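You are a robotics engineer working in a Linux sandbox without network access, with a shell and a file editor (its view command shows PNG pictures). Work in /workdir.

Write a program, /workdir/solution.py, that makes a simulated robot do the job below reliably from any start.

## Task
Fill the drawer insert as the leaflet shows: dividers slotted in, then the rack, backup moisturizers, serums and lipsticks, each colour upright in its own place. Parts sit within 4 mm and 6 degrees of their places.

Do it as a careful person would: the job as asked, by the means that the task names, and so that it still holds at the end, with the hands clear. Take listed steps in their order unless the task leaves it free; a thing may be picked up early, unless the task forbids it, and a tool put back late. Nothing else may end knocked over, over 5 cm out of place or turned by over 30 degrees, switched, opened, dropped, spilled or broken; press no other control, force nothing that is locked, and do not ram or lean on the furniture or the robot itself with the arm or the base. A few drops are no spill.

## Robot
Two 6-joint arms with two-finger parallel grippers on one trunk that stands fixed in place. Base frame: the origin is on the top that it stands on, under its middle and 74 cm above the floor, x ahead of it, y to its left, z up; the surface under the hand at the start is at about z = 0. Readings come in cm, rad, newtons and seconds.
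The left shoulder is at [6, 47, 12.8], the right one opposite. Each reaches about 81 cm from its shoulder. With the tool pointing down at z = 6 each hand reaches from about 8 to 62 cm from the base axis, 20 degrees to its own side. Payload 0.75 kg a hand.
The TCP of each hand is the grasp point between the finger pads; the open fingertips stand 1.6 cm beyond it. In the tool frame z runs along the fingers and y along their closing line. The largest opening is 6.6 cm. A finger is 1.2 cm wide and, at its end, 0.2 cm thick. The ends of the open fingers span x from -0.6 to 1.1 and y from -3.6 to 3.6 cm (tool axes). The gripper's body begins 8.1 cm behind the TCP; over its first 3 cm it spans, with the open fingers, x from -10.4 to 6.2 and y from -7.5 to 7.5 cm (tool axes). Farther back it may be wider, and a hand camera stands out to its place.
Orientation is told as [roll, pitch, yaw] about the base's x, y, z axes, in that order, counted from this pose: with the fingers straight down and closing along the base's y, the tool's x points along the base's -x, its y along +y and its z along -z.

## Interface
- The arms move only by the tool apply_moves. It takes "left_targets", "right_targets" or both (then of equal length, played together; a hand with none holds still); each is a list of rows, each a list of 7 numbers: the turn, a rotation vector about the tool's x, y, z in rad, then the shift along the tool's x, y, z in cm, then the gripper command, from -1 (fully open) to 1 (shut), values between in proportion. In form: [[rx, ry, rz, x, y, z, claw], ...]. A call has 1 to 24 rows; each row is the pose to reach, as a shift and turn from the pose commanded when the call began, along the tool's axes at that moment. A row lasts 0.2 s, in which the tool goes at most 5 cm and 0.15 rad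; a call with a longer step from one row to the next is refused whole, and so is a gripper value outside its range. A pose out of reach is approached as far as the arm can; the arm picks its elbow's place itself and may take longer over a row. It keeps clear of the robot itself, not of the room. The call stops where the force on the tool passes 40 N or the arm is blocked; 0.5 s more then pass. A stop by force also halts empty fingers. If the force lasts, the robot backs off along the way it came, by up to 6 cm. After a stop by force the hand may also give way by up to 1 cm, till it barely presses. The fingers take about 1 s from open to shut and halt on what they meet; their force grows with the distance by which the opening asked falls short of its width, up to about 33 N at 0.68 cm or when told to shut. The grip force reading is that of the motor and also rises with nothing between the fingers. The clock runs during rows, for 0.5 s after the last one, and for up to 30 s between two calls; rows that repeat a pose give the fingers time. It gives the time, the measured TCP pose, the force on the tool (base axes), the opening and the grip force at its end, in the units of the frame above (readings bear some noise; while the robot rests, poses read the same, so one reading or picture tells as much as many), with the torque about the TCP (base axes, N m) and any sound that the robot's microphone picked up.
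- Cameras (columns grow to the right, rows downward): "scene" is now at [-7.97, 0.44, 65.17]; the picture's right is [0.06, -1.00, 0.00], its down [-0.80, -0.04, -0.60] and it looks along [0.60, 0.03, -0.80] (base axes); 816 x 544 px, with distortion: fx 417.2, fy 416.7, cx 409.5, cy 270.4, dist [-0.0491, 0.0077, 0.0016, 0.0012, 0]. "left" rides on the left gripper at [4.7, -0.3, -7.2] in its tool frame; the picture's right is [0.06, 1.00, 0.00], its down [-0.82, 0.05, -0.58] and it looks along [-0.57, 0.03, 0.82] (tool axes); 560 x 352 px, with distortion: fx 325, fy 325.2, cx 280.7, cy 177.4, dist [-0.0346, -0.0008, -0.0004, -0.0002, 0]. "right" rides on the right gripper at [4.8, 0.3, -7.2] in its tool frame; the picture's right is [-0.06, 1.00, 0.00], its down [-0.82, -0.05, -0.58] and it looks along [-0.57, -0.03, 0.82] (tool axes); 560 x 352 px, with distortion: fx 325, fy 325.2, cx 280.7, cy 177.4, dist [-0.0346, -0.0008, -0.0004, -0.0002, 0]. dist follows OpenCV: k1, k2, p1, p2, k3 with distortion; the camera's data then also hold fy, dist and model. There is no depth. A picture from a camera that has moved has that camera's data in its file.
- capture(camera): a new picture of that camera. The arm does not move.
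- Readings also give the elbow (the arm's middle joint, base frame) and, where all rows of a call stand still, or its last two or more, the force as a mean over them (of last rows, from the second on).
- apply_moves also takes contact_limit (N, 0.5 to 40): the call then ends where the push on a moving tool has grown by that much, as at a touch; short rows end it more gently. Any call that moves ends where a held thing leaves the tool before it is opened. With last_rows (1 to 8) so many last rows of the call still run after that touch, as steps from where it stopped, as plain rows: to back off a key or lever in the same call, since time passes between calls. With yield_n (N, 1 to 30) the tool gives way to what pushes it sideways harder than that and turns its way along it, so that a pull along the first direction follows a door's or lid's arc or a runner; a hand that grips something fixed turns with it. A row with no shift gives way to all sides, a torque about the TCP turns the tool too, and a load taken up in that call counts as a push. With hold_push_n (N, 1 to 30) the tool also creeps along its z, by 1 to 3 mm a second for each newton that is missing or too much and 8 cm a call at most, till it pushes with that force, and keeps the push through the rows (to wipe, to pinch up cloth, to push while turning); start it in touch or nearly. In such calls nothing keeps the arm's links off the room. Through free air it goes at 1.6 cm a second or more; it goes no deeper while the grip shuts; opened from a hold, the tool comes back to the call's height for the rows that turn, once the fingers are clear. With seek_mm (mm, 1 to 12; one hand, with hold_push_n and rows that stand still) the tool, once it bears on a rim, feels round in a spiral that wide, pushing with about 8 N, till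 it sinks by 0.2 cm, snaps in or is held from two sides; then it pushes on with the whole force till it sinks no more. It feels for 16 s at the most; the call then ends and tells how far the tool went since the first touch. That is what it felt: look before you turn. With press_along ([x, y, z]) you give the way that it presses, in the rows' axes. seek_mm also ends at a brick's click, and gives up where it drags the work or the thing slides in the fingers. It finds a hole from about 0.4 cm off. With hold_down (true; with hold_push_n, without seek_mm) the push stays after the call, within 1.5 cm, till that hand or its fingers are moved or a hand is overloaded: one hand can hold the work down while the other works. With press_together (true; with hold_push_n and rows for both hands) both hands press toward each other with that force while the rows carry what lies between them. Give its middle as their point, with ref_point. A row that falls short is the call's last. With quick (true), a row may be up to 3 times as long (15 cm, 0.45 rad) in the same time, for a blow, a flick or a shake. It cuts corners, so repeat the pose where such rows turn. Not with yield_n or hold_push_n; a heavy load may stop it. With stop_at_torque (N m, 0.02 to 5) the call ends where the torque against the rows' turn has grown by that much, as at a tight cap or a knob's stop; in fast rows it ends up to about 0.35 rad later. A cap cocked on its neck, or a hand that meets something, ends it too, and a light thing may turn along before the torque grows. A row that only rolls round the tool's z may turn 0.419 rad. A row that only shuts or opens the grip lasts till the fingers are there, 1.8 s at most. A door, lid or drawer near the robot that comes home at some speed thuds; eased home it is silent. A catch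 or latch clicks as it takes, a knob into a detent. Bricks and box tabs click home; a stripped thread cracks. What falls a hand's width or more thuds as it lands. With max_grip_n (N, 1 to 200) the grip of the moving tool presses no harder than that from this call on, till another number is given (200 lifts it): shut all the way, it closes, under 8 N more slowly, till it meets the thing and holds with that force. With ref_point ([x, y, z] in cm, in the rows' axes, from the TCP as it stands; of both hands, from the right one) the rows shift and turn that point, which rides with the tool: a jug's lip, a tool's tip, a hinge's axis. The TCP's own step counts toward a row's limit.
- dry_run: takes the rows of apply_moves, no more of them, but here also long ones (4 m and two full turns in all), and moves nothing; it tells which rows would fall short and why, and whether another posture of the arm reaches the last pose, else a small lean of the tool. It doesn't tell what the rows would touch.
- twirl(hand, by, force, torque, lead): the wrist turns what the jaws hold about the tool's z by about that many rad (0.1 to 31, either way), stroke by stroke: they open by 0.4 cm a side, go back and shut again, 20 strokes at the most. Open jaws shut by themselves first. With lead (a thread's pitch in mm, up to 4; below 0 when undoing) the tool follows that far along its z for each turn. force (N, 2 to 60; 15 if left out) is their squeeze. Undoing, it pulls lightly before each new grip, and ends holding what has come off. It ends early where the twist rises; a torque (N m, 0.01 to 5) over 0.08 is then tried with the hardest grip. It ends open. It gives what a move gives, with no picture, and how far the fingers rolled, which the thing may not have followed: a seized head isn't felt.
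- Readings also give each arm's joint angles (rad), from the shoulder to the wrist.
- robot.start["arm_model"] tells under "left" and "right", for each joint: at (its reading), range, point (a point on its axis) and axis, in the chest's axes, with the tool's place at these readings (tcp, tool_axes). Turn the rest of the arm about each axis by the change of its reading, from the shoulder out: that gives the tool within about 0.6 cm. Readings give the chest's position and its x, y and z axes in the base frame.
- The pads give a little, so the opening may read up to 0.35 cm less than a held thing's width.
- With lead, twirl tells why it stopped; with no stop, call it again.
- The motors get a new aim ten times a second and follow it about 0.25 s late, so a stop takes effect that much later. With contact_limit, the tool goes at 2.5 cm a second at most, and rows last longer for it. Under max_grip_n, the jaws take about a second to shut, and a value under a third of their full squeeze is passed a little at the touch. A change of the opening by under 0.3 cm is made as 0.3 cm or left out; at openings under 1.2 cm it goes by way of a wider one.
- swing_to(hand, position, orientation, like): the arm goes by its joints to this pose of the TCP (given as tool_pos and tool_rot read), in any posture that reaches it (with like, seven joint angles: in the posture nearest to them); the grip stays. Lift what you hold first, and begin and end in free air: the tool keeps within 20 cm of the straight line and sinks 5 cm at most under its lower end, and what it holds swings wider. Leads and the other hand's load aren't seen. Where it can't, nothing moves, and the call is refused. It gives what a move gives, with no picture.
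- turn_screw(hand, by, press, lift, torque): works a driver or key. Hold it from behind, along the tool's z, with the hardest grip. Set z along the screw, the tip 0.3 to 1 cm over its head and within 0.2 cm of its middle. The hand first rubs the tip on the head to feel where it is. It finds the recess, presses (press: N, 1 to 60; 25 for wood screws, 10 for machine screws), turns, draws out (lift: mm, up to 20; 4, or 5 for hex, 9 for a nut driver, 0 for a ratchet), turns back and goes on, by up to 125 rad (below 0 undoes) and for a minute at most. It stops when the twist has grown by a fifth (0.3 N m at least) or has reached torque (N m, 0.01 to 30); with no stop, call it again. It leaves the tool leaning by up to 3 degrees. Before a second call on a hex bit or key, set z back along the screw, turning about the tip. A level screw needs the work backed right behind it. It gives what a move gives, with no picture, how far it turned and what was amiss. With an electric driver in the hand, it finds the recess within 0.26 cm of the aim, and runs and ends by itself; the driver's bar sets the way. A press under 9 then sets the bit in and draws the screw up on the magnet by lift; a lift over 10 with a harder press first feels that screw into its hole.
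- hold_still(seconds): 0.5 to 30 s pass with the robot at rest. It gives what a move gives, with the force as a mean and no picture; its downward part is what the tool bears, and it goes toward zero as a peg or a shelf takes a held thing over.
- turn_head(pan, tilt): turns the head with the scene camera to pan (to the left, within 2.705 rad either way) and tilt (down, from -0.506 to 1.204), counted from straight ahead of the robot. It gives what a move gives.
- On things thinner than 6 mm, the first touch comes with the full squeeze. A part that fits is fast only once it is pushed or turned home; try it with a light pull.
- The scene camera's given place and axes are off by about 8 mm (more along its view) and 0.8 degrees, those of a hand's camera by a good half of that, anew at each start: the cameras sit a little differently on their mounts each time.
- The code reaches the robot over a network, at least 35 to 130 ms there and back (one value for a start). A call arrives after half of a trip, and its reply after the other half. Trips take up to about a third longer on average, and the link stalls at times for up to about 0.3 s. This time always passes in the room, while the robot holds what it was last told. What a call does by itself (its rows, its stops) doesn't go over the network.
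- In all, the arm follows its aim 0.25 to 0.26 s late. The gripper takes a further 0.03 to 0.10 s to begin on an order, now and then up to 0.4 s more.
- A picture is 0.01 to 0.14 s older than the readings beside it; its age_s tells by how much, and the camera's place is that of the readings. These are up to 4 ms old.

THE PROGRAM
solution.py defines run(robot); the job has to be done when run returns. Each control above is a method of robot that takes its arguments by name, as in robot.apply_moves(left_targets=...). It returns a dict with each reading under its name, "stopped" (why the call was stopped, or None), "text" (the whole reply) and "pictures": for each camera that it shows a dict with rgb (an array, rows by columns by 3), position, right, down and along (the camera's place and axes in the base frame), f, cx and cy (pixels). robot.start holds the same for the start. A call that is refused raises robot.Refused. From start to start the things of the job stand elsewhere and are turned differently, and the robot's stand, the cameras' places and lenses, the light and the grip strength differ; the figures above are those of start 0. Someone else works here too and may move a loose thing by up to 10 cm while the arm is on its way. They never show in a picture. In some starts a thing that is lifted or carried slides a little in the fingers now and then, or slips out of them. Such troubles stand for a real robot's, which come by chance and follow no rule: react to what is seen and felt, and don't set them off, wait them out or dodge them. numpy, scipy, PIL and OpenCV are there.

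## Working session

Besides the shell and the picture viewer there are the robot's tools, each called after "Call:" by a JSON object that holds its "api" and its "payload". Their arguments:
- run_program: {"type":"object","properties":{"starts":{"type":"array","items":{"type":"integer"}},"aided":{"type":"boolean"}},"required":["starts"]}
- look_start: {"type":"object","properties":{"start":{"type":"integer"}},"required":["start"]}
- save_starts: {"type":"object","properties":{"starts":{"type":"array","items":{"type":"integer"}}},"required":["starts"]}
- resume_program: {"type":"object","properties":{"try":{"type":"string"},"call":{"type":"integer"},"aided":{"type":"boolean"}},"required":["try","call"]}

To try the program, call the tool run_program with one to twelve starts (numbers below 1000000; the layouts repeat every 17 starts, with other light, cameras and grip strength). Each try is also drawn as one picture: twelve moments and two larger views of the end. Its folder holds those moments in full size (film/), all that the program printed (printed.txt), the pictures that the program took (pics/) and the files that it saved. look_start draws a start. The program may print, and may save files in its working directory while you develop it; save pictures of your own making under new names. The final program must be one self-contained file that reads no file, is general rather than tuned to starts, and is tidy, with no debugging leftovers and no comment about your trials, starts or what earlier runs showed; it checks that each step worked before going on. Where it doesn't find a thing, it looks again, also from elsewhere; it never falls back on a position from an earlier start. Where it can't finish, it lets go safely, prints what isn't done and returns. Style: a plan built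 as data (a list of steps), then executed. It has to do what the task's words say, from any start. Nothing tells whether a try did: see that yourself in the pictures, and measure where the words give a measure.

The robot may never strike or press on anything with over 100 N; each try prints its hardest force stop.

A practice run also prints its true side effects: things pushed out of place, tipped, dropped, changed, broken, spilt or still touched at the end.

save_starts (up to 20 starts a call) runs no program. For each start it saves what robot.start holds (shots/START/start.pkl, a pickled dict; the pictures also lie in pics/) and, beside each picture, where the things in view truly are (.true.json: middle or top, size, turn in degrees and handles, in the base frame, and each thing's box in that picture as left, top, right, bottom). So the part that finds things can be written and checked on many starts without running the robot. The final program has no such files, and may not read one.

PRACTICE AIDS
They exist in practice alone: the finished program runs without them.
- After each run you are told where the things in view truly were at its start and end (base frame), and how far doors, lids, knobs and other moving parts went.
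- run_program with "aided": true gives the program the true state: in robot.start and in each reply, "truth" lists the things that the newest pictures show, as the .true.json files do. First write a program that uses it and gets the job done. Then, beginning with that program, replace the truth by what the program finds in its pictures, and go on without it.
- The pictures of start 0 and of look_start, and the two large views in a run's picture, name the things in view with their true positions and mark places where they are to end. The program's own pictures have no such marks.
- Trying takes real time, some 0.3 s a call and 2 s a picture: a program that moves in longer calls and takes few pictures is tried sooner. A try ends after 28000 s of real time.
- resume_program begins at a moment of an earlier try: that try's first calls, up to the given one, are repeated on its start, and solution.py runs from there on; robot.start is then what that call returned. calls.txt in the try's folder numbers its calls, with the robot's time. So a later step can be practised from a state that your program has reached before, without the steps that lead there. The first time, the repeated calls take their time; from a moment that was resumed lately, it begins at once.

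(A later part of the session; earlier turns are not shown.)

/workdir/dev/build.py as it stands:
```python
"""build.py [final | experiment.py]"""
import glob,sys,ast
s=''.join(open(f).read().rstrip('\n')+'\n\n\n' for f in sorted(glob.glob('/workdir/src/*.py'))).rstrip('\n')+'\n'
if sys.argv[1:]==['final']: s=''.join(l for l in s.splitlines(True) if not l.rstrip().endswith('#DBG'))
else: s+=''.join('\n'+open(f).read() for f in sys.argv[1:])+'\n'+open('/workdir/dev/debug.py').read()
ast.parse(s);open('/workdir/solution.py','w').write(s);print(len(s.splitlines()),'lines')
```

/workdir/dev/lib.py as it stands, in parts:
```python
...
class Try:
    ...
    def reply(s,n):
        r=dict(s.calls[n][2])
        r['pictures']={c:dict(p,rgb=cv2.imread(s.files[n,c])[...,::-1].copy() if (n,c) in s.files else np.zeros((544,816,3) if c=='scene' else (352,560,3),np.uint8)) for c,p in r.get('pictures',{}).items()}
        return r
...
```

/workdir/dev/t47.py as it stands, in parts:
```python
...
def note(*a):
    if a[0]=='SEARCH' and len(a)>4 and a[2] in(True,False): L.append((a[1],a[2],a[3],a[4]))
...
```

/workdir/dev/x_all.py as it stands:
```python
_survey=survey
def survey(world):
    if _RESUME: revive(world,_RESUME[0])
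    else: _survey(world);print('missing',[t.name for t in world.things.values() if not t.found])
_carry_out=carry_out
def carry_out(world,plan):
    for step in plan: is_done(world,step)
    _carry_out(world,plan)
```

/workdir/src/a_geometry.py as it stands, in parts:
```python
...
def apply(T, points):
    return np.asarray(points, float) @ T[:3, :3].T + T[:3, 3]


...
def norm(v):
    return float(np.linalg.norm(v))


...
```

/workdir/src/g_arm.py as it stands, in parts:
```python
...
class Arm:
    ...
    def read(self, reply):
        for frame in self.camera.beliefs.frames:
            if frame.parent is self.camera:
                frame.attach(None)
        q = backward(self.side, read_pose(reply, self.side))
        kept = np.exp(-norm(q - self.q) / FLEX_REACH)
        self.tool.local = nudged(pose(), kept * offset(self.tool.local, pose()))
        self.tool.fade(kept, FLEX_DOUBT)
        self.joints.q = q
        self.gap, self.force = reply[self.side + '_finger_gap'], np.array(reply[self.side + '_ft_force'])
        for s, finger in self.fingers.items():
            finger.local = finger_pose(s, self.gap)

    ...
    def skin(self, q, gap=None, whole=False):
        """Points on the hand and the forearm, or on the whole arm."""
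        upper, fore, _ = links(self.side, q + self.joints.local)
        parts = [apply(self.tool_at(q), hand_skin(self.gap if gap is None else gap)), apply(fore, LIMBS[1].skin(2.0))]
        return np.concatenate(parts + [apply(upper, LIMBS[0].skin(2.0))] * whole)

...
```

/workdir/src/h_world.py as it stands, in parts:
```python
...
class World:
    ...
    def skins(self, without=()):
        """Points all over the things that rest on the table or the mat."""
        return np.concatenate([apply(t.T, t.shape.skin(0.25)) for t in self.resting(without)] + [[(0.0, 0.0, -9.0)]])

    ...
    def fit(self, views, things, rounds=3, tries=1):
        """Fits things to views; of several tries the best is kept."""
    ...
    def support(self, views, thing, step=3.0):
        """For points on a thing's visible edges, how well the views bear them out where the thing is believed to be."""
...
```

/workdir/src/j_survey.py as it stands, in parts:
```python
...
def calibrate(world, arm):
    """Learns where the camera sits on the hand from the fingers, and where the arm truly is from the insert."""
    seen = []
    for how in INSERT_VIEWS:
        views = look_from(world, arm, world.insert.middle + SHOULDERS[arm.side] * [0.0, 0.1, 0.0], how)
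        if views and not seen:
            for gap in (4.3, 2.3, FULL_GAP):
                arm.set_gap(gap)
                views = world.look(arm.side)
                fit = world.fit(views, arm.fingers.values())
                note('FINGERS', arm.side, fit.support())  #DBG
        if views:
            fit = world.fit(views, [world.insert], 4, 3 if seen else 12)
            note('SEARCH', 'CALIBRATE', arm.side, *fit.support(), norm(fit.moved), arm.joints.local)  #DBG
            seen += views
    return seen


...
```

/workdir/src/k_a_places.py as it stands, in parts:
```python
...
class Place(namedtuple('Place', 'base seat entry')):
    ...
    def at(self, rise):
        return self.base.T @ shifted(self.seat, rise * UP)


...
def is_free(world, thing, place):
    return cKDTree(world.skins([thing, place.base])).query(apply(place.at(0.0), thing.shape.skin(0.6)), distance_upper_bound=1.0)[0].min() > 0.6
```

```bash
cd /workdir; cat src/e_finding.py; cat src/b_models.py
```

```text
# ----------------------------------------------------------------------------
# Finding things by their colours and shapes
# ----------------------------------------------------------------------------

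GROUNDS = (MATERIAL['table'], MATERIAL['mat'])
DEEPEST_SHADE = 0.8


class Evidence:
    """How much more the pixels of a view look like a material than like what is known to be there."""

    STEP, MOST = 2, 2.5

    def __init__(self, view, scene):
        self.view, self.eye = view, view.T[:3, 3]
        tone = tones(view.smooth[::self.STEP, ::self.STEP])
        self.grid = tone.shape[:2]
        self.rays = view.rays(np.indices(self.grid)[::-1].reshape(2, -1).T * self.STEP)
        self.depth, self.material, _, _ = cast(scene, self.eye, self.rays)
        self.glaring = view.smooth[::self.STEP, ::self.STEP, :2].min(2).ravel() > GLARE
        self.tone = self._relit(tone.reshape(-1, 3))
        self.likeness = self._likeness(self.tone)
        self.best, self._gains = self.likeness.max(0), {}
        self.grounds = GROUNDS if MATERIAL['mat'] in self.material else GROUNDS[:1]
        self._explain()

    def _relit(self, tone):
        """Takes out the colour cast, the uneven light and the shadows, as the table and the mat show them.

        What is overexposed stays white."""
        ground = np.isin(self.material, GROUNDS + (MATERIAL['wood'],))
        miss = tone - TONES[self.material]
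        some = miss[ground][::max(1, ground.sum() // 400)] if ground.any() else miss[:1]
        crowd = np.exp(-0.5 * np.sum(((some[:, None] - some) / [0.4, 0.04, 0.03]) ** 2, 2))
        light = np.average(some, 0, crowd[np.argmax(crowd.sum(1))])
        miss -= light
        bare = ground * np.exp(-0.5 * np.sum((miss / TONE_SPREADS[self.material])[:, 1:] ** 2, 1))
        level = np.zeros(len(tone))
        for size, brighter, darker in ((31, 0.3, 0.45), (9, 0.12, 0.3)):
            rest = miss[:, 0] - level
            weight = bare * np.exp(-0.5 * (rest / np.where(rest > 0, brighter, darker)) ** 2)
            total, count = (cv2.blur(cv2.blur(np.float32(x).reshape(self.grid), (size, size)), (size, size)).ravel()
                            for x in (weight * rest, weight))
            level += total / (count + 0.05)
        channels, brightest = ((x - light) @ np.linalg.inv(TO_TONES) for x in (tone, tones([253] * 3)))
        return np.float32(np.minimum(channels, brightest.min()) @ TO_TONES - np.outer(level, [1, 0, 0]))

    @staticmethod
    def _likeness(tone):
        """The log density of each pixel's tones for each material."""
        shade = np.outer(~np.isin(np.arange(len(TONES)), GROUNDS), [0.4 * SIDE_SHADE, 0, 0])
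        centre, scale = TONES - shade, np.hypot(TONE_SPREADS, shade)
        terms = np.float32(np.c_[np.ones_like(centre), -2 * centre, centre ** 2] / np.tile(scale, 3) ** 2)
        miss = terms @ np.c_[tone ** 2, tone, np.ones_like(tone)].T
        density = (1 + miss / 12) ** -7.5 / np.float32(np.prod(scale, 1))[:, None]
        return np.log(density + 0.3 * density[MATERIAL['unknown']] + 0.3)

    def _explain(self):
        self.known = np.full(len(self.rays), -np.inf, np.float32)
        for material in np.unique(self.material):
            size = 9 if material in (MATERIAL['robot'], MATERIAL['unknown']) else 3
            near = cv2.dilate(np.uint8(self.material == material).reshape(self.grid), np.ones((size, size))).ravel() > 0
            like = self.likeness[list(self.grounds) if material in GROUNDS else [material]].max(0)
            if material not in GROUNDS:
                like = np.where((like > self.best - self.MOST) | (material == MATERIAL['unknown']), self.best, like)
            np.maximum(self.known, like, out=self.known, where=near)
        np.copyto(self.known, self.best, where=self.glaring & (self.material == MATERIAL['table']))
        self._gains = {}

    def add(self, placed):
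        depth, material, _, _ = cast([placed], self.eye, self.rays)
        closer = depth < self.depth
        self.depth[closer], self.material[closer] = depth[closer], material[closer]
        self._explain()

    def gain(self, material):
        """Little is lost where it may be in the shade or bear a white label; nothing is gained where another fits better."""
        if material not in self._gains:
            like, miss = self.likeness[material], self.tone - TONES[material]
            shade = np.clip(-miss[:, 0], 0, DEEPEST_SHADE)
            miss += np.outer(shade, [1, 0.4 * TONES[material, 1], 0.4 * TONES[material, 2]])
            least = np.clip(0.5 * (3 - np.sum((miss / TONE_SPREADS[material]) ** 2, 1)), -self.MOST, -0.1)
            least[self.likeness[MATERIAL['rubber']] > self.best - 1.0] = -0.1
            self._gains[material] = np.float32(np.clip(like - self.known, least, np.maximum(like - self.best + self.MOST, 0)))
        return self._gains[material]

    def _gain_at(self, materials, at):
        gain = np.zeros(at.shape, np.float32)
        for material in np.unique(materials):
            gain[..., materials == material] = self.gain(material)[at[..., materials == material]]
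        return gain

    def rough(self, points, materials):
        """The mean gain at the points of each of many guesses."""
        pixels, depth = self.view.project(points)
        column, row = np.moveaxis(np.clip(np.rint(pixels / self.STEP), 0, np.array(self.grid[::-1]) - 1).astype(int), -1, 0)
        at = row * self.grid[1] + column
        seen = self.view.shows(pixels, depth, 0) & (np.linalg.norm(points - self.eye, axis=-1) < self.depth[at] + 1.0)
        return np.mean(self._gain_at(materials, at) * seen, 1)

    def exact(self, placed):
        """The gain over the part of a shape that is in sight, and that part's area (cm2)."""
        depth, material, _, _ = cast([placed], self.eye, self.rays)
        at = np.flatnonzero(depth < self.depth + 0.3)
        area = (depth[at] * self.STEP / self.view.focal[0]) ** 2 * (self.rays[at] @ self.view.T[:3, 2]) ** 3
        return np.array([area @ self._gain_at(material[at], at), area.sum()])

    def dismiss(self, material, placed):
        """Takes away what speaks for a material around a shape that was not borne out."""
        covered = np.uint8(cast([placed], self.eye, self.rays)[0] < self.depth + 1.0).reshape(self.grid)
        gain = self.gain(material)
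        np.minimum(gain, 0.0, out=gain, where=cv2.dilate(covered, np.ones((7, 7))).ravel() > 0)


class Search:
    """The poses at which a shape at rest explains the most. Guesses are rows of x, y and yaw."""

    def __init__(self, shape, kind, evidences, ground, random):
        self.shape, self.kind, self.evidences, self.ground, self.random = shape, kind, evidences, ground, random
        self.points, self.materials = shape.filling(int(np.clip(50 * shape.radius, 300, 2000)), random)
        self.main = np.bincount(self.materials).argmax()
        self.dismiss([])

    def dismiss(self, poses):
        """Searches anew, leaving out what these poses explain."""
        for evidence, T in product(self.evidences, poses):
            evidence.dismiss(self.main, Placed(self.shape, T))
        self.poses = sorted((T for stance in self.kind.stances for T in self._best(stance)), key=lambda T: -self.score(T)[0])

    def score(self, T):
        return sum(e.exact(Placed(self.shape, T)) for e in self.evidences)

    def _spread(self, stance, guesses, points):
        """Where points of the shape lie for each guess."""
        local = (points - self.shape.middle) @ stance.R.T
        c, s = np.cos(guesses[:, 2:]), np.sin(guesses[:, 2:])
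        level = self.ground(guesses[:, :2])[:, None] + stance.lift + (stance.R @ self.shape.middle)[2]
        return np.stack([guesses[:, :1] + c * local[..., 0] - s * local[..., 1],
                         guesses[:, 1:2] + s * local[..., 0] + c * local[..., 1], level + local[..., 2]], -1)

    def _seeds(self, stance, evidence, count):
        """Guesses that put some point of the shape on a pixel of its main colour; small patches get their share."""
        gain = np.maximum(cv2.blur(evidence.gain(self.main).reshape(evidence.grid), (3, 2)), 0)
        weight = (gain ** 2 / (cv2.blur(gain, (21, 21)) + 0.3)).ravel() * np.isin(evidence.material, GROUNDS + (MATERIAL['wood'],)) + 1e-9
        rays = evidence.rays[self.random.choice(len(weight), count, p=weight / weight.sum())]
        points = self.random.choice(self.points[self.materials == self.main], count)[:, None]
        guesses = np.c_[np.zeros((count, 2)), self.random.uniform(-np.pi, np.pi, count)]
        for _ in range(2):
            at = self._spread(stance, guesses, points)[:, 0]
            reach = (at[:, 2:] - evidence.eye[2]) / np.minimum(rays[:, 2:], -0.05)
            guesses[:, :2] += (evidence.eye + reach * rays - at)[:, :2]
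        return guesses

    def _merits(self, points):
        inside = np.all((points[..., :2] > WORK_AREA[0]) & (points[..., :2] < WORK_AREA[1]), (1, 2))
        return np.where(inside, sum(e.rough(points, self.materials[:points.shape[1]]) for e in self.evidences), -np.inf)

    def _rough(self, stance, guesses, count):
        return self._merits(self._spread(stance, guesses, self.points[:count]))

    def _distinct(self, stance, guesses, merits, count, apart):
        chosen, turns = [], self.kind.turns if stance is UPRIGHT else 1
        for _ in range(count):
            best = int(np.argmax(merits))
            if chosen and merits[best] == -np.inf:
                break
            chosen.append(guesses[best])
            gap = guesses - guesses[best]
            merits = np.where((np.hypot(gap[:, 0], gap[:, 1]) < apart) & (np.abs(wrap(gap[:, 2] * turns)) < 0.6), -np.inf, merits)
        return np.array(chosen)

    def _improved(self, stance, guesses, share, count):
        """Tries random steps along the shape's own axes, and keeps the best for each guess."""
        extent = np.abs(stance.R @ (self.shape.high - self.shape.low))[:2]
        steps = self.random.normal(size=(len(guesses), 24, 3)) * share * np.r_[extent + 3, (extent.min() + 3) / self.shape.radius]
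        steps *= np.eye(4, 3, dtype=bool)[np.arange(24) % 4] | (np.arange(24)[:, None] % 4 == 3)
        steps *= 0.15 ** self.random.random((len(guesses), 24, 1))
        steps[:, 0] = 0
        c, s = np.cos(guesses[:, 2:]), np.sin(guesses[:, 2:])
        along, across, turn = np.moveaxis(steps, -1, 0)
        tries = guesses[:, None] + np.stack([c * along - s * across, s * along + c * across, turn], -1)
        merits = self._rough(stance, tries.reshape(-1, 3), count).reshape(len(guesses), -1)
        return tries[np.arange(len(guesses)), merits.argmax(1)], merits.max(1)

    def _polished(self, T):
        """Moves a pose step by step to where its true outline explains the most."""
        merit = self.score(T)[0]
        for _ in range(4):
            around = [shifted(T, (x, y, 0.0)) for x, y in product((-0.5, 0.0, 0.5), repeat=2) if x or y]
            merits = [self.score(other)[0] for other in around]
            if max(merits) <= merit:
                break
            T, merit = around[int(np.argmax(merits))], max(merits)
        return T

    def askew(self, T):
        """A pose near this one that explains more, for a shape that may lean on other things."""
        local, size = self.points[:300] - self.shape.middle, self.shape.radius
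        turns = np.clip(size / np.maximum(np.abs(local).max(0)[[1, 2, 0]], np.abs(local).max(0)[[2, 0, 1]]), 0, 3) * 2.5 / size
        middles, Rs = np.tile(apply(T, self.shape.middle), (4, 1)), np.tile(T[:3, :3], (4, 1, 1))
        for share in np.geomspace(1.0, 0.08, 12):
            steps = self.random.normal(size=(len(Rs), 40, 6)) * share * np.r_[1.5, 1.5, 1.5, turns]
            steps[:, 0] = 0
            middles = (middles[:, None] + steps[..., :3]).reshape(-1, 3)
            Rs = np.repeat(Rs, 40, 0) @ Rotation.from_rotvec(steps[..., 3:].reshape(-1, 3)).as_matrix()
            points = middles[:, None] + local @ Rs.transpose(0, 2, 1)
            sunk = np.maximum(self.ground(points[..., :2].reshape(-1, 2)).reshape(len(Rs), -1) - points[..., 2], 0).max(1)
            best = np.argsort(sunk - self._merits(points))[:4]
            middles, Rs = middles[best], Rs[best]
        return pose(middles[0], Rs[0]) @ pose(-self.shape.middle)

    def twins(self, T):
        """Poses that are easily taken for this one: turned end for end, or for the rack upright and moved on by one hole."""
        if MATERIAL['hole'] in self.materials:
            if T[2, 2] > 0.5:
                return [T @ pose((s * HOLE_PITCH, 0, 0)) for s in (1, -1)]
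            middle = apply(T, self.shape.middle)[None, :2]
            upright = pose(np.r_[middle[0], self.ground(middle)], rot_z(heading(T[:3, 0])))
            return [upright, *self.twins(upright)]
        if T[2, 2] < 0.5:
            pivot = pose(apply(T, (0, 0, self.points[self.materials == self.main, 2].max() / 2)))
            return [pivot @ pose(R=rot_z(np.pi)) @ inverse(pivot) @ T]
        return [T @ pose(R=rot_z(np.pi))] if self.kind.turns == 1 else []

    def _best(self, stance):
        few, apart = len(self.points) // 5, min(0.5 * self.shape.radius, 2.5)
        guesses = np.concatenate([self._seeds(stance, e, 2400 // len(self.evidences)) for e in self.evidences])
        merits = self._rough(stance, guesses, few)
        for kept, count, shares in ((16, few, (0.5, 0.5, 0.4, 0.3, 0.2)), (4, len(self.points), (0.3, 0.3, 0.2, 0.2, 0.1, 0.1))):
            guesses = self._distinct(stance, guesses, merits, kept, apart)
            for share in shares:
                guesses, merits = self._improved(stance, guesses, share, count)
        guesses = self._distinct(stance, guesses, merits, 3, 0.6 * apart)
        origins = self._spread(stance, guesses, np.zeros((1, 3)))[:, 0]
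        poses = [pose(p, rot_z(yaw) @ stance.R) for p, yaw in zip(origins, guesses[:, 2])]
        return poses if self.kind.turns else [self._polished(T) for T in poses]
# ----------------------------------------------------------------------------
# What the things look like
# ----------------------------------------------------------------------------


TO_TONES = np.float32([[1 / 3, 1 / 2, 1], [1 / 3, 1 / 2, -1], [1 / 3, -1, 0]])


def tones(rgb):
    """Log brightness, yellowness and redness: their differences don't depend on the light."""
    return np.log(np.asarray(rgb, np.float32) + 12) @ TO_TONES


# The three tones of each material next to the grey mat, and how far they stray.
COLOURS = {
    'unknown': ((0.1, 0.05, 0.03), (0.8, 0.3, 0.25)),
    'table': ((0.35, 0.19, 0.14), (0.18, 0.05, 0.04)),
    'mat': ((0.03, 0.0, 0.0), (0.2, 0.035, 0.025)),
    'wood': ((0.33, 0.31, 0.15), (0.15, 0.05, 0.03)),
    'groove': ((-0.3, 0.4, 0.18), (0.4, 0.12, 0.06)),
    'label': ((-0.25, -0.07, -0.16), (0.2, 0.08, 0.07)),
    'divider': ((0.6, -0.04, -0.02), (0.2, 0.05, 0.03)),
    'holder': ((-0.2, 0.26, 0.15), (0.25, 0.07, 0.05)),
    'rack': ((0.58, -0.01, -0.005), (0.17, 0.04, 0.03)),
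    'hole': ((-0.1, 0.01, 0.0), (0.45, 0.06, 0.04)),
    'robot': ((-0.7, -0.06, -0.03), (0.35, 0.07, 0.04)),
    'stand': ((-0.4, -0.15, -0.07), (0.45, 0.13, 0.07)),
    'gold': ((0.2, 0.3, 0.1), (0.3, 0.2, 0.2)),
    'steel': ((0.2, 0.04, 0.02), (0.3, 0.1, 0.07)),
    'rubber': ((0.7, -0.04, -0.02), (0.18, 0.05, 0.04)),
    'white jar': ((0.68, -0.04, -0.02), (0.2, 0.04, 0.03)),
    'blue jar': ((-0.12, -0.58, -0.41), (0.22, 0.16, 0.13)),
    'pink jar': ((0.42, 0.02, 0.27), (0.2, 0.05, 0.06)),
    'green jar': ((-0.02, 0.06, -0.41), (0.22, 0.07, 0.11)),
    'brown serum': ((-0.25, 0.42, 0.34), (0.22, 0.14, 0.09)),
    'black serum': ((-0.42, -0.03, 0.0), (0.26, 0.045, 0.03)),
    'yellow serum': ((0.1, 0.92, 0.17), (0.22, 0.22, 0.06)),
    'teal serum': ((0.05, -0.3, -0.5), (0.24, 0.13, 0.2)),
    'red lipstick': ((-0.1, 0.37, 0.78), (0.22, 0.12, 0.22)),
    'pink lipstick': ((0.4, -0.01, 0.41), (0.22, 0.07, 0.11)),
    'orange lipstick': ((0.1, 0.75, 0.52), (0.22, 0.2, 0.09)),
    'purple lipstick': ((-0.1, -0.42, 0.31), (0.24, 0.13, 0.1)),
    'black lipstick': ((-0.45, -0.02, 0.0), (0.27, 0.06, 0.04)),
}
MATERIAL = {name: k for k, name in enumerate(COLOURS)}
TONES = np.array([c for c, _ in COLOURS.values()])
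TONE_SPREADS = np.array([s for _, s in COLOURS.values()])
TONE_NOISE = np.array([0.025, 0.03, 0.025])
SIDE_SHADE = 0.3
DROP_SHADE = 0.15


def block(material, x, y, z, x_end=None, y_end=None):
    """A box from its ranges. It tapers where other ranges are given for the end of its z range."""
    ends = [(z[0], x, y), (z[1], x_end or x, y_end or y)]
    ends.sort(key=lambda end: end[0])
    corners = [[[(a, b, level) for b in sorted(ys)] for a in sorted(xs)] for level, xs, ys in ends]
    return np.array(corners, float), MATERIAL[material]


def cone(material, z, radius, end_radius=None, x=0.0, y=0.0):
    """A cylinder or cone along z."""
    return np.array([x, y, z[0], z[1], radius, end_radius or radius], float), MATERIAL[material]


class Shape:
    """A solid made of blocks and cones."""

    GRAIN = 0.12

    def __init__(self, *solids):
        blocks, cones = ([s for s in solids if s[0].ndim == n] for n in (4, 1))
        self.corners = np.array([s[0] for s in blocks]).reshape(-1, 2, 2, 2, 3)
        self.cones = np.array([s[0] for s in cones]).reshape(-1, 6)
        self.block_materials, self.cone_materials = (np.array([s[1] for s in group], int) for group in (blocks, cones))
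        self.planes = np.array([self._faces(c) for c in self.corners]).reshape(-1, 6, 4)
        points = list(self.corners.reshape(-1, 3))
        for x, y, z0, z1, r0, r1 in self.cones:
            points += [(x - r0, y - r0, z0), (x + r0, y + r0, z0), (x - r1, y - r1, z1), (x + r1, y + r1, z1)]
        self.low, self.high = np.min(points, 0), np.max(points, 0)
        self.middle, self.radius = (self.low + self.high) / 2, norm(self.high - self.low) / 2
        self._fixed, self._skins = None, {}

    @staticmethod
    def _faces(corners):
        planes = []
        for axis in range(3):
            for side in (0, 1):
                face = np.take(corners, side, axis)
                normal = unit(np.cross(face[1, 1] - face[0, 0], face[1, 0] - face[0, 1]))
                normal *= np.sign(normal @ (face.mean((0, 1)) - corners.mean((0, 1, 2))))
                planes.append(np.r_[normal, normal @ face[0, 0]])
        return planes

    def _line(self, a, b):
        count = max(1, int(round(norm(b - a) / self.GRAIN)))
        t = (np.arange(count)[:, None] + 0.5) / count
        return a + t * (b - a), np.tile((b - a) / count, (count, 1))

    def _sharp_edges(self):
        for corners in self.corners:
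            for axis in range(3):
                for a, b in zip(*np.moveaxis(corners, axis, 0).reshape(2, 4, 3)):
                    if norm(b - a) > 0.25:
                        yield self._line(a, b)
        for x, y, z, r in dict.fromkeys((x, y, z, r) for x, y, *zr in self.cones for z, r in zip(zr[:2], zr[2:])):
            count = max(6, int(2 * np.pi * r / self.GRAIN))
            a = np.arange(count) * 2 * np.pi / count
            yield (np.c_[x + r * np.cos(a), y + r * np.sin(a), z + 0 * a],
                   np.c_[-np.sin(a), np.cos(a), 0 * a] * 2 * np.pi * r / count)

    def outline(self, eye):
        """Points on all edges and on the flanks as seen from eye, and the step along each."""
        if self._fixed is None:
            self._fixed = tuple(np.concatenate(x) for x in zip(*self._sharp_edges()))
        parts = [self._fixed]
        for x, y, z0, z1, r0, r1 in self.cones:
            level = (r0 + (r1 - r0) * (eye[2] - z0) / (z1 - z0)) / max(np.hypot(eye[0] - x, eye[1] - y), 1e-6)
            if abs(level) < 1 and z1 - z0 > 0.1:
                for a in heading(eye - [x, y, 0]) + np.array([1, -1]) * np.arccos(level):
                    out = np.array([np.cos(a), np.sin(a), 0])
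                    parts.append(self._line([x, y, z0] + out * (r0 + 0.004), [x, y, z1] + out * (r1 + 0.004)))
        return tuple(np.concatenate(x) for x in zip(*parts))

    def skin(self, spacing):
        """Points all over the surface."""
        if spacing not in self._skins:
            self._skins[spacing] = self._cover(spacing)
        return self._skins[spacing]

    def _cover(self, spacing):
        def steps(length):
            return np.linspace(0, 1, int(np.ceil(length / spacing)) + 1)

        points = []
        for corners in self.corners:
            grid = corners
            for axis in range(3):
                a, b = np.moveaxis(grid, axis, 0)
                t = steps(np.linalg.norm(b - a, axis=-1).max())[:, None, None, None]
                grid = np.moveaxis(a + t * (b - a), 0, axis)
            outside = np.ones(grid.shape[:3], bool)
            outside[1:-1, 1:-1, 1:-1] = False
            points.append(grid[outside])
        for x, y, z0, z1, r0, r1 in self.cones:
            rings = [(z0 + t * (z1 - z0), r0 + t * (r1 - r0)) for t in steps(z1 - z0)]
            rings += [(z, t * r) for z, r in ((z0, r0), (z1, r1)) for t in steps(r)[:-1]]
            for z, r in rings:
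                a = steps(2 * np.pi * r) * 2 * np.pi
                points.append(np.c_[x + r * np.cos(a), y + r * np.sin(a), z + 0 * a])
        return np.concatenate(points)

    def filling(self, count, random):
        """Points spread through the solids, half of them on their tops, and their materials."""
        points, volumes = [], []
        for corners in self.corners:
            grid = np.repeat(corners[None], count, 0)
            for most in (2, 1, 1):
                share = np.minimum(random.random((count,) + (1,) * (grid.ndim - 2)) * most, 1)
                grid = grid[:, 0] + share * (grid[:, 1] - grid[:, 0])
            points.append(grid)
            volumes.append(np.prod(np.ptp(corners.reshape(-1, 3), axis=0)))
        for x, y, z0, z1, r0, r1 in self.cones:
            share, a = np.minimum(random.random(count) * 2, 1), random.random(count) * 2 * np.pi
            r = (r0 + share * (r1 - r0)) * np.sqrt(random.random(count))
            points.append(np.c_[x + r * np.cos(a), y + r * np.sin(a), z0 + share * (z1 - z0)])
            volumes.append(np.pi * r0 * r1 * (z1 - z0))
        solid = np.searchsorted(np.cumsum(volumes) / np.sum(volumes), np.arange(1, count + 1) * 0.618034 % 1)
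        return np.array(points)[solid, np.arange(count)], np.r_[self.block_materials, self.cone_materials][solid]

    def _hit_blocks(self, origin, rays):
        normals = self.planes[..., :3]
        closing = (rays @ normals.reshape(-1, 3).T).reshape(len(rays), -1, 6)
        closing[np.abs(closing) < 1e-9] = 1e-9
        t = (self.planes[..., 3] - normals @ origin) / closing
        entries = np.where(closing < 0, t, -np.inf)
        enter, leave = entries.max(2), np.where(closing > 0, t, np.inf).min(2)
        enter = np.where((enter <= leave) & (enter > 0), enter, np.inf)
        rows, first = np.arange(len(rays)), enter.argmin(1)
        return enter[rows, first], self.block_materials[first], normals[first, entries[rows, first].argmax(1)]

    def _hit_cones(self, origin, rays):
        cx, cy, z0, z1, r0, r1 = self.cones.T
        slope = (r1 - r0) / (z1 - z0)
        ox, oy, r = origin[0] - cx, origin[1] - cy, r0 + slope * (origin[2] - z0)
        dx, dy, dz = (rays[:, k, None] for k in range(3))
        dz = np.where(np.abs(dz) < 1e-9, 1e-9, dz)
        a = dx * dx + dy * dy - (slope * dz) ** 2
        a = np.where(np.abs(a) < 1e-12, 1e-12, a)
        b = ox * dx + oy * dy - r * slope * dz
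        disc = b * b - a * (ox * ox + oy * oy - r * r)
        side = (-b - np.sqrt(np.maximum(disc, 0))) / a
        z = origin[2] + side * dz
        side = np.where((disc > 0) & (side > 0) & (z >= z0) & (z <= z1), side, np.inf)
        cap = (np.where(dz < 0, z1, z0) - origin[2]) / dz
        inside = (ox + cap * dx) ** 2 + (oy + cap * dy) ** 2 <= np.where(dz < 0, r1, r0) ** 2
        cap = np.where(inside & (cap > 0), cap, np.inf)
        enter = np.minimum(side, cap)
        rows, first = np.arange(len(rays)), enter.argmin(1)
        depth = enter[rows, first]
        at = origin + rays * np.where(np.isfinite(depth), depth, 0)[:, None]
        outward = unit(np.c_[unit(at[:, :2] - self.cones[first, :2]), -slope[first]])
        on_cap = cap[rows, first] < side[rows, first]
        return depth, self.cone_materials[first], np.where(on_cap[:, None], UP * -np.sign(dz), outward)

    def hits(self, origin, rays):
        """Distance, material and surface normal where the rays meet the blocks, and the cones."""
        if len(self.corners):
            yield self._hit_blocks(origin, rays)
        if len(self.cones):
            yield self._hit_cones(origin, rays)


Placed = namedtuple('Placed', 'shape T')


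def cast(scene, origin, rays):
    """What the rays meet first in a list of placed shapes: distance, material, normal and index."""
    n = len(rays)
    depth, material = np.full(n, np.inf), np.full(n, MATERIAL['unknown'])
    normal, owner = np.tile(UP, (n, 1)), np.full(n, -1)
    for index, (shape, T) in enumerate(scene):
        R = T[:3, :3]
        to_middle = apply(T, shape.middle) - origin
        near = np.flatnonzero(to_middle @ to_middle - (rays @ to_middle) ** 2 < shape.radius ** 2)
        if len(near):
            for t, kind, facing in shape.hits((origin - T[:3, 3]) @ R, rays[near] @ R):
                closer = t < depth[near]
                at = near[closer]
                depth[at], material[at], normal[at], owner[at] = t[closer], kind[closer], facing[closer] @ R.T, index
    return depth, material, normal, owner
```

```bash
cd /workdir; python3 - <<'E'
p='src/g_arm.py';s=open(p).read()
s=s.replace('''        self.gap, self.force = reply[self.side + '_finger_gap'], np.array(reply[self.side + '_ft_force'])
''','''        self.gap = reply[self.side + '_finger_gap']
        self.force = np.array(reply[self.side + '_ft_force'])  #DBG
''')
open(p,'w').write(s)
p='src/j_survey.py';s=open(p).read()
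s=s.replace('''                fit = world.fit(views, arm.fingers.values())
                note('FINGERS', arm.side, fit.support())  #DBG
''','''                world.fit(views, arm.fingers.values())
''')
s=s.replace('''            fit = world.fit(views, [world.insert], 4, 3 if seen else 12)
            note('SEARCH', 'CALIBRATE', arm.side, *fit.support(), norm(fit.moved), arm.joints.local)  #DBG
''','''            world.fit(views, [world.insert], 4, 3 if seen else 12)
            note('SEARCH', 'CALIBRATE', arm.side, world.support(views, world.insert).mean(), arm.joints.local)  #DBG
''')
open(p,'w').write(s)
p='src/k_a_places.py';s=open(p).read()
s=s.replace('''    return cKDTree(world.skins([thing, place.base])).query(apply(place.at(0.0), thing.shape.skin(0.6)), distance_upper_bound=1.0)[0].min() > 0.6''',
'''    others = cKDTree(world.skins([thing, place.base]))
    return others.query(apply(place.at(0.0), thing.shape.skin(0.6)), distance_upper_bound=1.0)[0].min() > 0.6''')
open(p,'w').write(s)
E
python3 dev/build.py final; python3 dev/unused.py; python3 dev/build.py dev/x_all.py; cp -r src bak/src_019; df -h /workdir | tail -1; du -sh runs
```

```text
2784 lines
const _ 164
const _ 165
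arg back_off world 2594
long lines []
2887 lines
/dev/vda        252G  5.7G   76G   7% /
4.2G	runs
```

Call:
{"api": "run_program", "payload": {"starts": [102,105,109,112,113,117]}}

```text
start 102: the program ran to its end; ended at 1823 s after 1114 calls; force stops 0; side effects: none; picture: runs/026_start102/film.png
truly, at the start (base frame, cm): drawer insert middle [39.7, 5.4, 2.8], turned -90.0 degrees; long divider middle [25.2, 5.4, 2.3], turned -90.0 degrees; long divider middle [21.8, 5.4, 2.3], turned -90.0 degrees; short divider middle [43.6, -14.1, 2.3], turned 0.0 degrees; short divider middle [43.6, -17.6, 2.3], turned 0.0 degrees; short divider middle [43.6, -21.1, 2.3], turned 0.0 degrees; backup moisturizer middle [35.3, 29.7, 3.3], turned -59.0 degrees; backup moisturizer middle [35.9, 39.2, 3.3], turned -147.0 degrees; backup moisturizer middle [42.0, 47.9, 3.3], turned -84.0 degrees; backup moisturizer middle [24.0, 45.5, 3.3], turned 75.0 degrees; face serum middle [11.9, 31.0, 1.8], turned 88.0 degrees; face serum middle [29.5, 25.4, 5.4], turned -83.0 degrees; face serum middle [34.6, 48.8, 5.4], turned -82.0 degrees; face serum middle [21.3, 38.8, 5.4], turned -89.0 degrees; lipstick rack middle [34.4, -38.0, 3.0], turned 30.0 degrees; lipstick middle [12.9, -0.7, 3.7], turned 45.0 degrees
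truly, at the end (base frame, cm): drawer insert middle [39.8, 5.4, 2.8], turned -90.0 degrees; long divider middle [42.6, 5.4, 3.2], turned -90.0 degrees; long divider middle [36.6, 5.4, 3.2], turned -90.0 degrees; short divider middle [42.5, 12.4, 3.2], turned 0.0 degrees; short divider middle [42.5, 5.4, 3.2], turned 0.0 degrees; short divider middle [42.5, -1.7, 3.2], turned 0.0 degrees; backup moisturizer middle [46.0, 16.3, 4.2], turned -97.0 degrees; backup moisturizer middle [46.1, 9.0, 4.2], turned -171.0 degrees; backup moisturizer middle [46.0, 1.8, 4.2], turned -152.0 degrees; backup moisturizer middle [46.0, -5.1, 4.2], turned 148.0 degrees; face serum middle [39.7, 15.9, 6.3], turned -100.0 degrees; face serum middle [39.6, 8.8, 6.3], turned -33.0 degrees; face serum middle [39.6, 1.9, 6.3], turned -163.0 degrees; face serum middle [39.7, -5.3, 6.3], turned 122.0 degrees; lipstick rack middle [32.8, 5.5, 3.9], turned 90.0 degrees; lipstick middle [32.8, 16.0, 6.9], turned 76.0 degrees
missing []
The insert is filled.

start 105: the program ran to its end; ended at 1928 s after 999 calls; force stops 0; side effects: none; picture: runs/026_start105/film.png
truly, at the start (base frame, cm): drawer insert middle [39.7, 5.4, 2.8], turned -90.0 degrees; long divider middle [25.2, 5.4, 2.3], turned -90.0 degrees; long divider middle [21.8, 5.4, 2.3], turned -90.0 degrees; short divider middle [43.6, -14.1, 2.3], turned 0.0 degrees; short divider middle [43.6, -17.6, 2.3], turned 0.0 degrees; short divider middle [43.6, -21.1, 2.3], turned 0.0 degrees; backup moisturizer middle [23.6, 47.8, 3.3], turned 9.0 degrees; backup moisturizer middle [37.7, 30.5, 3.3], turned 9.0 degrees; backup moisturizer middle [42.1, 47.6, 3.3], turned -87.0 degrees; backup moisturizer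 middle [41.1, 38.0, 3.3], turned -92.0 degrees; face serum middle [13.5, 26.3, 1.8], turned -91.0 degrees; face serum middle [44.3, 25.8, 5.4], turned 168.0 degrees; face serum middle [31.6, 44.8, 5.4], turned -118.0 degrees; face serum middle [15.7, 18.8, 4.5], turned 167.0 degrees; lipstick rack middle [28.6, -36.0, 3.0], turned -6.0 degrees; lipstick middle [25.5, -21.5, 4.6], turned -10.0 degrees
truly, at the end (base frame, cm): drawer insert middle [39.9, 5.5, 2.8], turned -90.0 degrees; long divider middle [42.7, 5.5, 3.2], turned -90.0 degrees; long divider middle [36.7, 5.6, 3.2], turned -90.0 degrees; short divider middle [42.7, 12.6, 3.2], turned 0.0 degrees; short divider middle [42.6, 5.5, 3.2], turned 0.0 degrees; short divider middle [42.6, -1.5, 3.2], turned -1.0 degrees; backup moisturizer middle [46.2, 16.2, 4.2], turned 21.0 degrees; backup moisturizer middle [46.1, 9.1, 4.2], turned 1.0 degrees; backup moisturizer middle [46.1, 2.0, 4.2], turned -158.0 degrees; backup moisturizer middle [46.1, -5.3, 4.2], turned -95.0 degrees; face serum middle [39.9, 16.1, 6.3], turned 28.0 degrees; face serum middle [39.8, 9.1, 6.3], turned -145.0 degrees; face serum middle [39.7, 2.0, 6.3], turned -157.0 degrees; face serum middle [39.9, -5.0, 6.3], turned -175.0 degrees; lipstick rack middle [32.9, 5.5, 3.9], turned 90.0 degrees; lipstick middle [33.0, 15.9, 6.9], turned -21.0 degrees
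missing []
The insert is filled.

start 109: the program ran to its end; ended at 1723 s after 1144 calls; force stops 0; side effects: none; picture: runs/026_start109/film.png
truly, at the start (base frame, cm): drawer insert middle [39.7, 5.4, 2.8], turned -90.0 degrees; long divider middle [25.2, 5.4, 2.3], turned -90.0 degrees; long divider middle [21.8, 5.4, 2.3], turned -90.0 degrees; short divider middle [43.6, -14.1, 2.3], turned 0.0 degrees; short divider middle [43.6, -17.6, 2.3], turned 0.0 degrees; short divider middle [43.6, -21.1, 2.3], turned 0.0 degrees; backup moisturizer middle [37.9, 27.6, 3.3], turned -117.0 degrees; backup moisturizer middle [46.9, 36.6, 3.3], turned -99.0 degrees; backup moisturizer middle [26.1, 45.8, 3.3], turned 115.0 degrees; backup moisturizer middle [44.7, 45.9, 3.3], turned -10.0 degrees; face serum middle [13.6, 35.8, 1.8], turned 91.0 degrees; face serum middle [29.5, 25.4, 5.4], turned -83.0 degrees; face serum middle [36.3, 45.1, 5.4], turned -27.0 degrees; face serum middle [13.1, 24.4, 1.8], turned -86.0 degrees; lipstick rack middle [34.4, -37.8, 3.0], turned 175.0 degrees; lipstick middle [16.3, -2.0, 3.7], turned -176.0 degrees
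truly, at the end (base frame, cm): drawer insert middle [39.9, 5.2, 2.8], turned -90.0 degrees; long divider middle [36.8, 5.3, 3.2], turned -90.0 degrees; long divider middle [42.8, 5.3, 3.2], turned -90.0 degrees; short divider middle [42.7, 12.4, 3.2], turned -1.0 degrees; short divider middle [42.7, 5.2, 3.2], turned -1.0 degrees; short divider middle [42.7, -1.8, 3.2], turned 0.0 degrees; backup moisturizer middle [46.2, 15.9, 4.2], turned -140.0 degrees; backup moisturizer middle [46.1, 8.8, 4.2], turned -87.0 degrees; backup moisturizer middle [46.3, 1.6, 4.2], turned 81.0 degrees; backup moisturizer middle [46.2, -5.4, 4.2], turned 58.0 degrees; face serum middle [39.9, 15.8, 6.3], turned 32.0 degrees; face serum middle [39.8, 8.7, 6.3], turned -43.0 degrees; face serum middle [39.7, 1.6, 6.3], turned -56.0 degrees; face serum middle [40.0, -5.6, 6.3], turned 101.0 degrees; lipstick rack middle [33.2, 5.3, 3.9], turned -90.0 degrees; lipstick middle [33.2, 15.7, 6.9], turned -116.0 degrees
missing []
The insert is filled.

start 112: the program ran to its end; ended at 946 s after 493 calls; force stops 0; side effects: none; picture: runs/026_start112/film.png
truly, at the start (base frame, cm): drawer insert middle [39.7, 5.4, 2.8], turned -90.0 degrees; long divider middle [25.2, 5.4, 2.3], turned -90.0 degrees; long divider middle [21.8, 5.4, 2.3], turned -90.0 degrees; short divider middle [43.6, -14.1, 2.3], turned 0.0 degrees; short divider middle [43.6, -17.6, 2.3], turned 0.0 degrees; short divider middle [43.6, -21.1, 2.3], turned 0.0 degrees; backup moisturizer middle [37.9, 27.6, 3.3], turned -117.0 degrees; backup moisturizer middle [31.8, 50.3, 3.1], turned -116.0 degrees; backup moisturizer middle [37.7, 36.8, 3.3], turned -81.0 degrees; backup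 moisturizer middle [47.1, 27.4, 3.3], turned -63.0 degrees; face serum middle [12.9, 28.7, 1.8], turned -92.0 degrees; face serum middle [29.5, 25.4, 5.4], turned -83.0 degrees; face serum middle [22.6, 48.8, 5.4], turned -140.0 degrees; face serum middle [8.2, 12.3, 4.5], turned 164.0 degrees; lipstick rack middle [36.9, -34.4, 3.0], turned 0.0 degrees; lipstick middle [15.8, 1.4, 3.7], turned -25.0 degrees
truly, at the end (base frame, cm): drawer insert middle [39.9, 5.4, 2.8], turned -90.0 degrees; long divider middle [36.7, 5.3, 3.2], turned -90.0 degrees; long divider middle [42.7, 5.3, 3.2], turned -90.0 degrees; short divider middle [42.6, 12.5, 3.2], turned 0.0 degrees; short divider middle [42.6, 5.3, 3.2], turned 0.0 degrees; short divider middle [42.6, -1.8, 3.2], turned 0.0 degrees; backup moisturizer middle [37.9, 27.6, 3.3], turned -117.0 degrees; backup moisturizer middle [35.4, 56.4, 2.7], turned -36.0 degrees; backup moisturizer middle [46.2, 1.8, 4.2], turned -116.0 degrees; backup moisturizer middle [46.1, -5.2, 4.2], turned -110.0 degrees; face serum middle [12.9, 28.7, 1.8], turned -92.0 degrees; face serum middle [29.5, 25.4, 5.4], turned -83.0 degrees; face serum middle [22.6, 48.8, 5.4], turned -140.0 degrees; face serum middle [8.2, 12.3, 4.5], turned 164.0 degrees; lipstick rack middle [33.0, 5.3, 3.9], turned 90.0 degrees; lipstick middle [15.8, 1.4, 3.7], turned -25.0 degrees
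r the left arm
red lipstick: no clear way for the left arm
pink lipstick: no clear way for the left arm
pink lipstick: no clear way for the left arm
pink lipstick: no clear way for the left arm
pink lipstick: no clear way for the left arm
pink lipstick: no clear way for the left arm
pink lipstick: no clear way for the left arm
pink lipstick: no clear way for the left arm
pink lipstick: no clear way for the left arm
pink lipstick: no clear way for the left arm
pink lipstick: no clear way for the left arm
pink lipstick: no clear way for the left arm
pink lipstick: no clear way for the left arm
orange lipstick: no clear way for the left arm
orange lipstick: no clear way for the left arm
orange lipstick: no clear way for the left arm
orange lipstick: no clear way for the left arm
orange lipstick: no clear way for the left arm
orange lipstick: no clear way for the left arm
orange lipstick: no clear way for the left arm
orange lipstick: no clear way for the left arm
orange lipstick: no clear way for the left arm
orange lipstick: no clear way for the left arm
orange lipstick: no clear way for the left arm
orange lipstick: no clear way for the left arm
purple lipstick: no clear way for the left arm
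purple lipstick: no clear way for the left arm
purple lipstick: no clear way for the left arm
purple lipstick: no clear way for the left arm
purple lipstick: no clear way for the left arm
purple lipstick: no clear way for the left arm
purple lipstick: no clear way for the left arm
purple lipstick: no clear way for the left arm
purple lipstick: no clear way for the left arm
purple lipstick: no clear way for the left arm
purple lipstick: no clear way for the left arm
purple lipstick: no clear way for the left arm
black lipstick: no clear way for the left arm
black lipstick: no clear way for the left arm
black lipstick: no clear way for the left arm
black lipstick: no clear way for the left arm
black lipstick: no clear way for the left arm
black lipstick: no clear way for the left arm
black lipstick: no clear way for the left arm
black lipstick: no clear way for the left arm
black lipstick: no clear way for the left arm
black lipstick: no clear way for the left arm
black lipstick: no clear way for the left arm
black lipstick: no clear way for the left arm
no clear way for the left arm
no clear way for the left arm
Not done: blue jar, white jar, teal serum, yellow serum, black serum, brown serum, red lipstick, pink lipstick, orange lipstick, purple lipstick, black lipstick

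start 113: the program ran to its end; ended at 1648 s after 1027 calls; force stops 0; side effects: none; picture: runs/026_start113/film.png
truly, at the start (base frame, cm): drawer insert middle [36.3, 4.6, 3.2], turned -89.0 degrees; long divider middle [25.2, 5.4, 2.3], turned -90.0 degrees; long divider middle [21.8, 5.4, 2.3], turned -90.0 degrees; short divider middle [43.6, -14.1, 2.3], turned 0.0 degrees; short divider middle [43.6, -17.6, 2.3], turned 0.0 degrees; short divider middle [43.6, -21.1, 2.3], turned 0.0 degrees; backup moisturizer middle [37.9, 27.6, 3.3], turned -117.0 degrees; backup moisturizer middle [46.7, 48.3, 3.3], turned 32.0 degrees; backup moisturizer middle [37.7, 36.8, 3.3], turned -81.0 degrees; backup moisturizer middle [26.0, 48.4, 3.3], turned -117.0 degrees; face serum middle [21.5, 28.1, 5.4], turned 6.0 degrees; face serum middle [29.5, 25.4, 5.4], turned -83.0 degrees; face serum middle [35.1, 47.4, 5.4], turned 122.0 degrees; face serum middle [20.8, 40.8, 5.4], turned -128.0 degrees; lipstick rack middle [36.9, -34.4, 3.0], turned 0.0 degrees; lipstick middle [15.0, -7.6, 0.9], turned -88.0 degrees
truly, at the end (base frame, cm): drawer insert middle [39.6, 3.9, 2.8], turned -90.0 degrees; long divider middle [36.5, 3.9, 3.2], turned -90.0 degrees; long divider middle [42.5, 3.9, 3.2], turned -91.0 degrees; short divider middle [42.3, -3.3, 3.2], turned 0.0 degrees; short divider middle [42.4, 11.0, 3.2], turned 0.0 degrees; short divider middle [42.4, 3.9, 3.2], turned -1.0 degrees; backup moisturizer middle [45.9, 14.6, 4.2], turned -126.0 degrees; backup moisturizer middle [45.8, 7.5, 4.2], turned -53.0 degrees; backup moisturizer middle [45.8, 0.3, 4.2], turned -120.0 degrees; backup moisturizer middle [45.8, -6.7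, 4.2], turned 111.0 degrees; face serum middle [39.7, 14.5, 6.3], turned 54.0 degrees; face serum middle [39.6, 7.5, 6.3], turned -55.0 degrees; face serum middle [39.5, 0.4, 6.3], turned 55.0 degrees; face serum middle [39.5, -6.7, 6.3], turned 73.0 degrees; lipstick rack middle [32.7, 3.8, 3.9], turned 90.0 degrees; lipstick middle [32.8, 14.2, 6.9], turned 154.0 degrees
missing []
The insert is filled.

start 117: the program ran to its end; ended at 1621 s after 1043 calls; force stops 0; side effects: none; picture: runs/026_start117/film.png
truly, at the start (base frame, cm): drawer insert middle [38.0, 3.1, 2.8], turned -91.0 degrees; long divider middle [25.2, 0.4, 2.3], turned -90.0 degrees; long divider middle [21.8, 0.4, 2.3], turned -90.0 degrees; short divider middle [43.6, -19.1, 2.3], turned 0.0 degrees; short divider middle [43.6, -22.6, 2.3], turned 0.0 degrees; short divider middle [43.6, -26.1, 2.3], turned 0.0 degrees; backup moisturizer middle [37.9, 22.6, 3.3], turned -117.0 degrees; backup moisturizer middle [45.8, 28.2, 3.3], turned 130.0 degrees; backup moisturizer middle [37.7, 31.8, 3.3], turned -81.0 degrees; backup moisturizer middle [29.3, 43.2, 3.3], turned -119.0 degrees; face serum middle [10.8, 14.1, 4.5], turned -72.0 degrees; face serum middle [29.5, 20.4, 5.4], turned -83.0 degrees; face serum middle [44.0, 39.9, 5.4], turned -27.0 degrees; face serum middle [12.4, 33.9, 1.8], turned 84.0 degrees; lipstick rack middle [21.4, -33.0, 3.0], turned -176.0 degrees; lipstick middle [14.8, -11.4, 0.9], turned 99.0 degrees
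truly, at the end (base frame, cm): drawer insert middle [38.3, 3.0, 2.8], turned -91.0 degrees; long divider middle [35.1, 3.1, 3.2], turned -91.0 degrees; long divider middle [41.1, 2.9, 3.2], turned -91.0 degrees; short divider middle [41.2, 10.1, 3.2], turned -2.0 degrees; short divider middle [41.0, 2.9, 3.2], turned -1.0 degrees; short divider middle [40.9, -4.1, 3.2], turned -1.0 degrees; backup moisturizer middle [44.7, 13.6, 4.2], turned -119.0 degrees; backup moisturizer middle [44.7, 6.4, 4.2], turned 120.0 degrees; backup moisturizer middle [44.4, -0.6, 4.2], turned -102.0 degrees; backup moisturizer middle [44.4, -7.8, 4.2], turned -166.0 degrees; face serum middle [38.4, 13.5, 6.3], turned 12.0 degrees; face serum middle [38.3, 6.5, 6.3], turned -9.0 degrees; face serum middle [38.1, -0.6, 6.3], turned -64.0 degrees; face serum middle [38.0, -7.7, 6.3], turned -13.0 degrees; lipstick rack middle [31.4, 3.2, 3.9], turned -91.0 degrees; lipstick middle [31.6, 13.6, 6.9], turned -125.0 degrees
missing []
The insert is filled.
```

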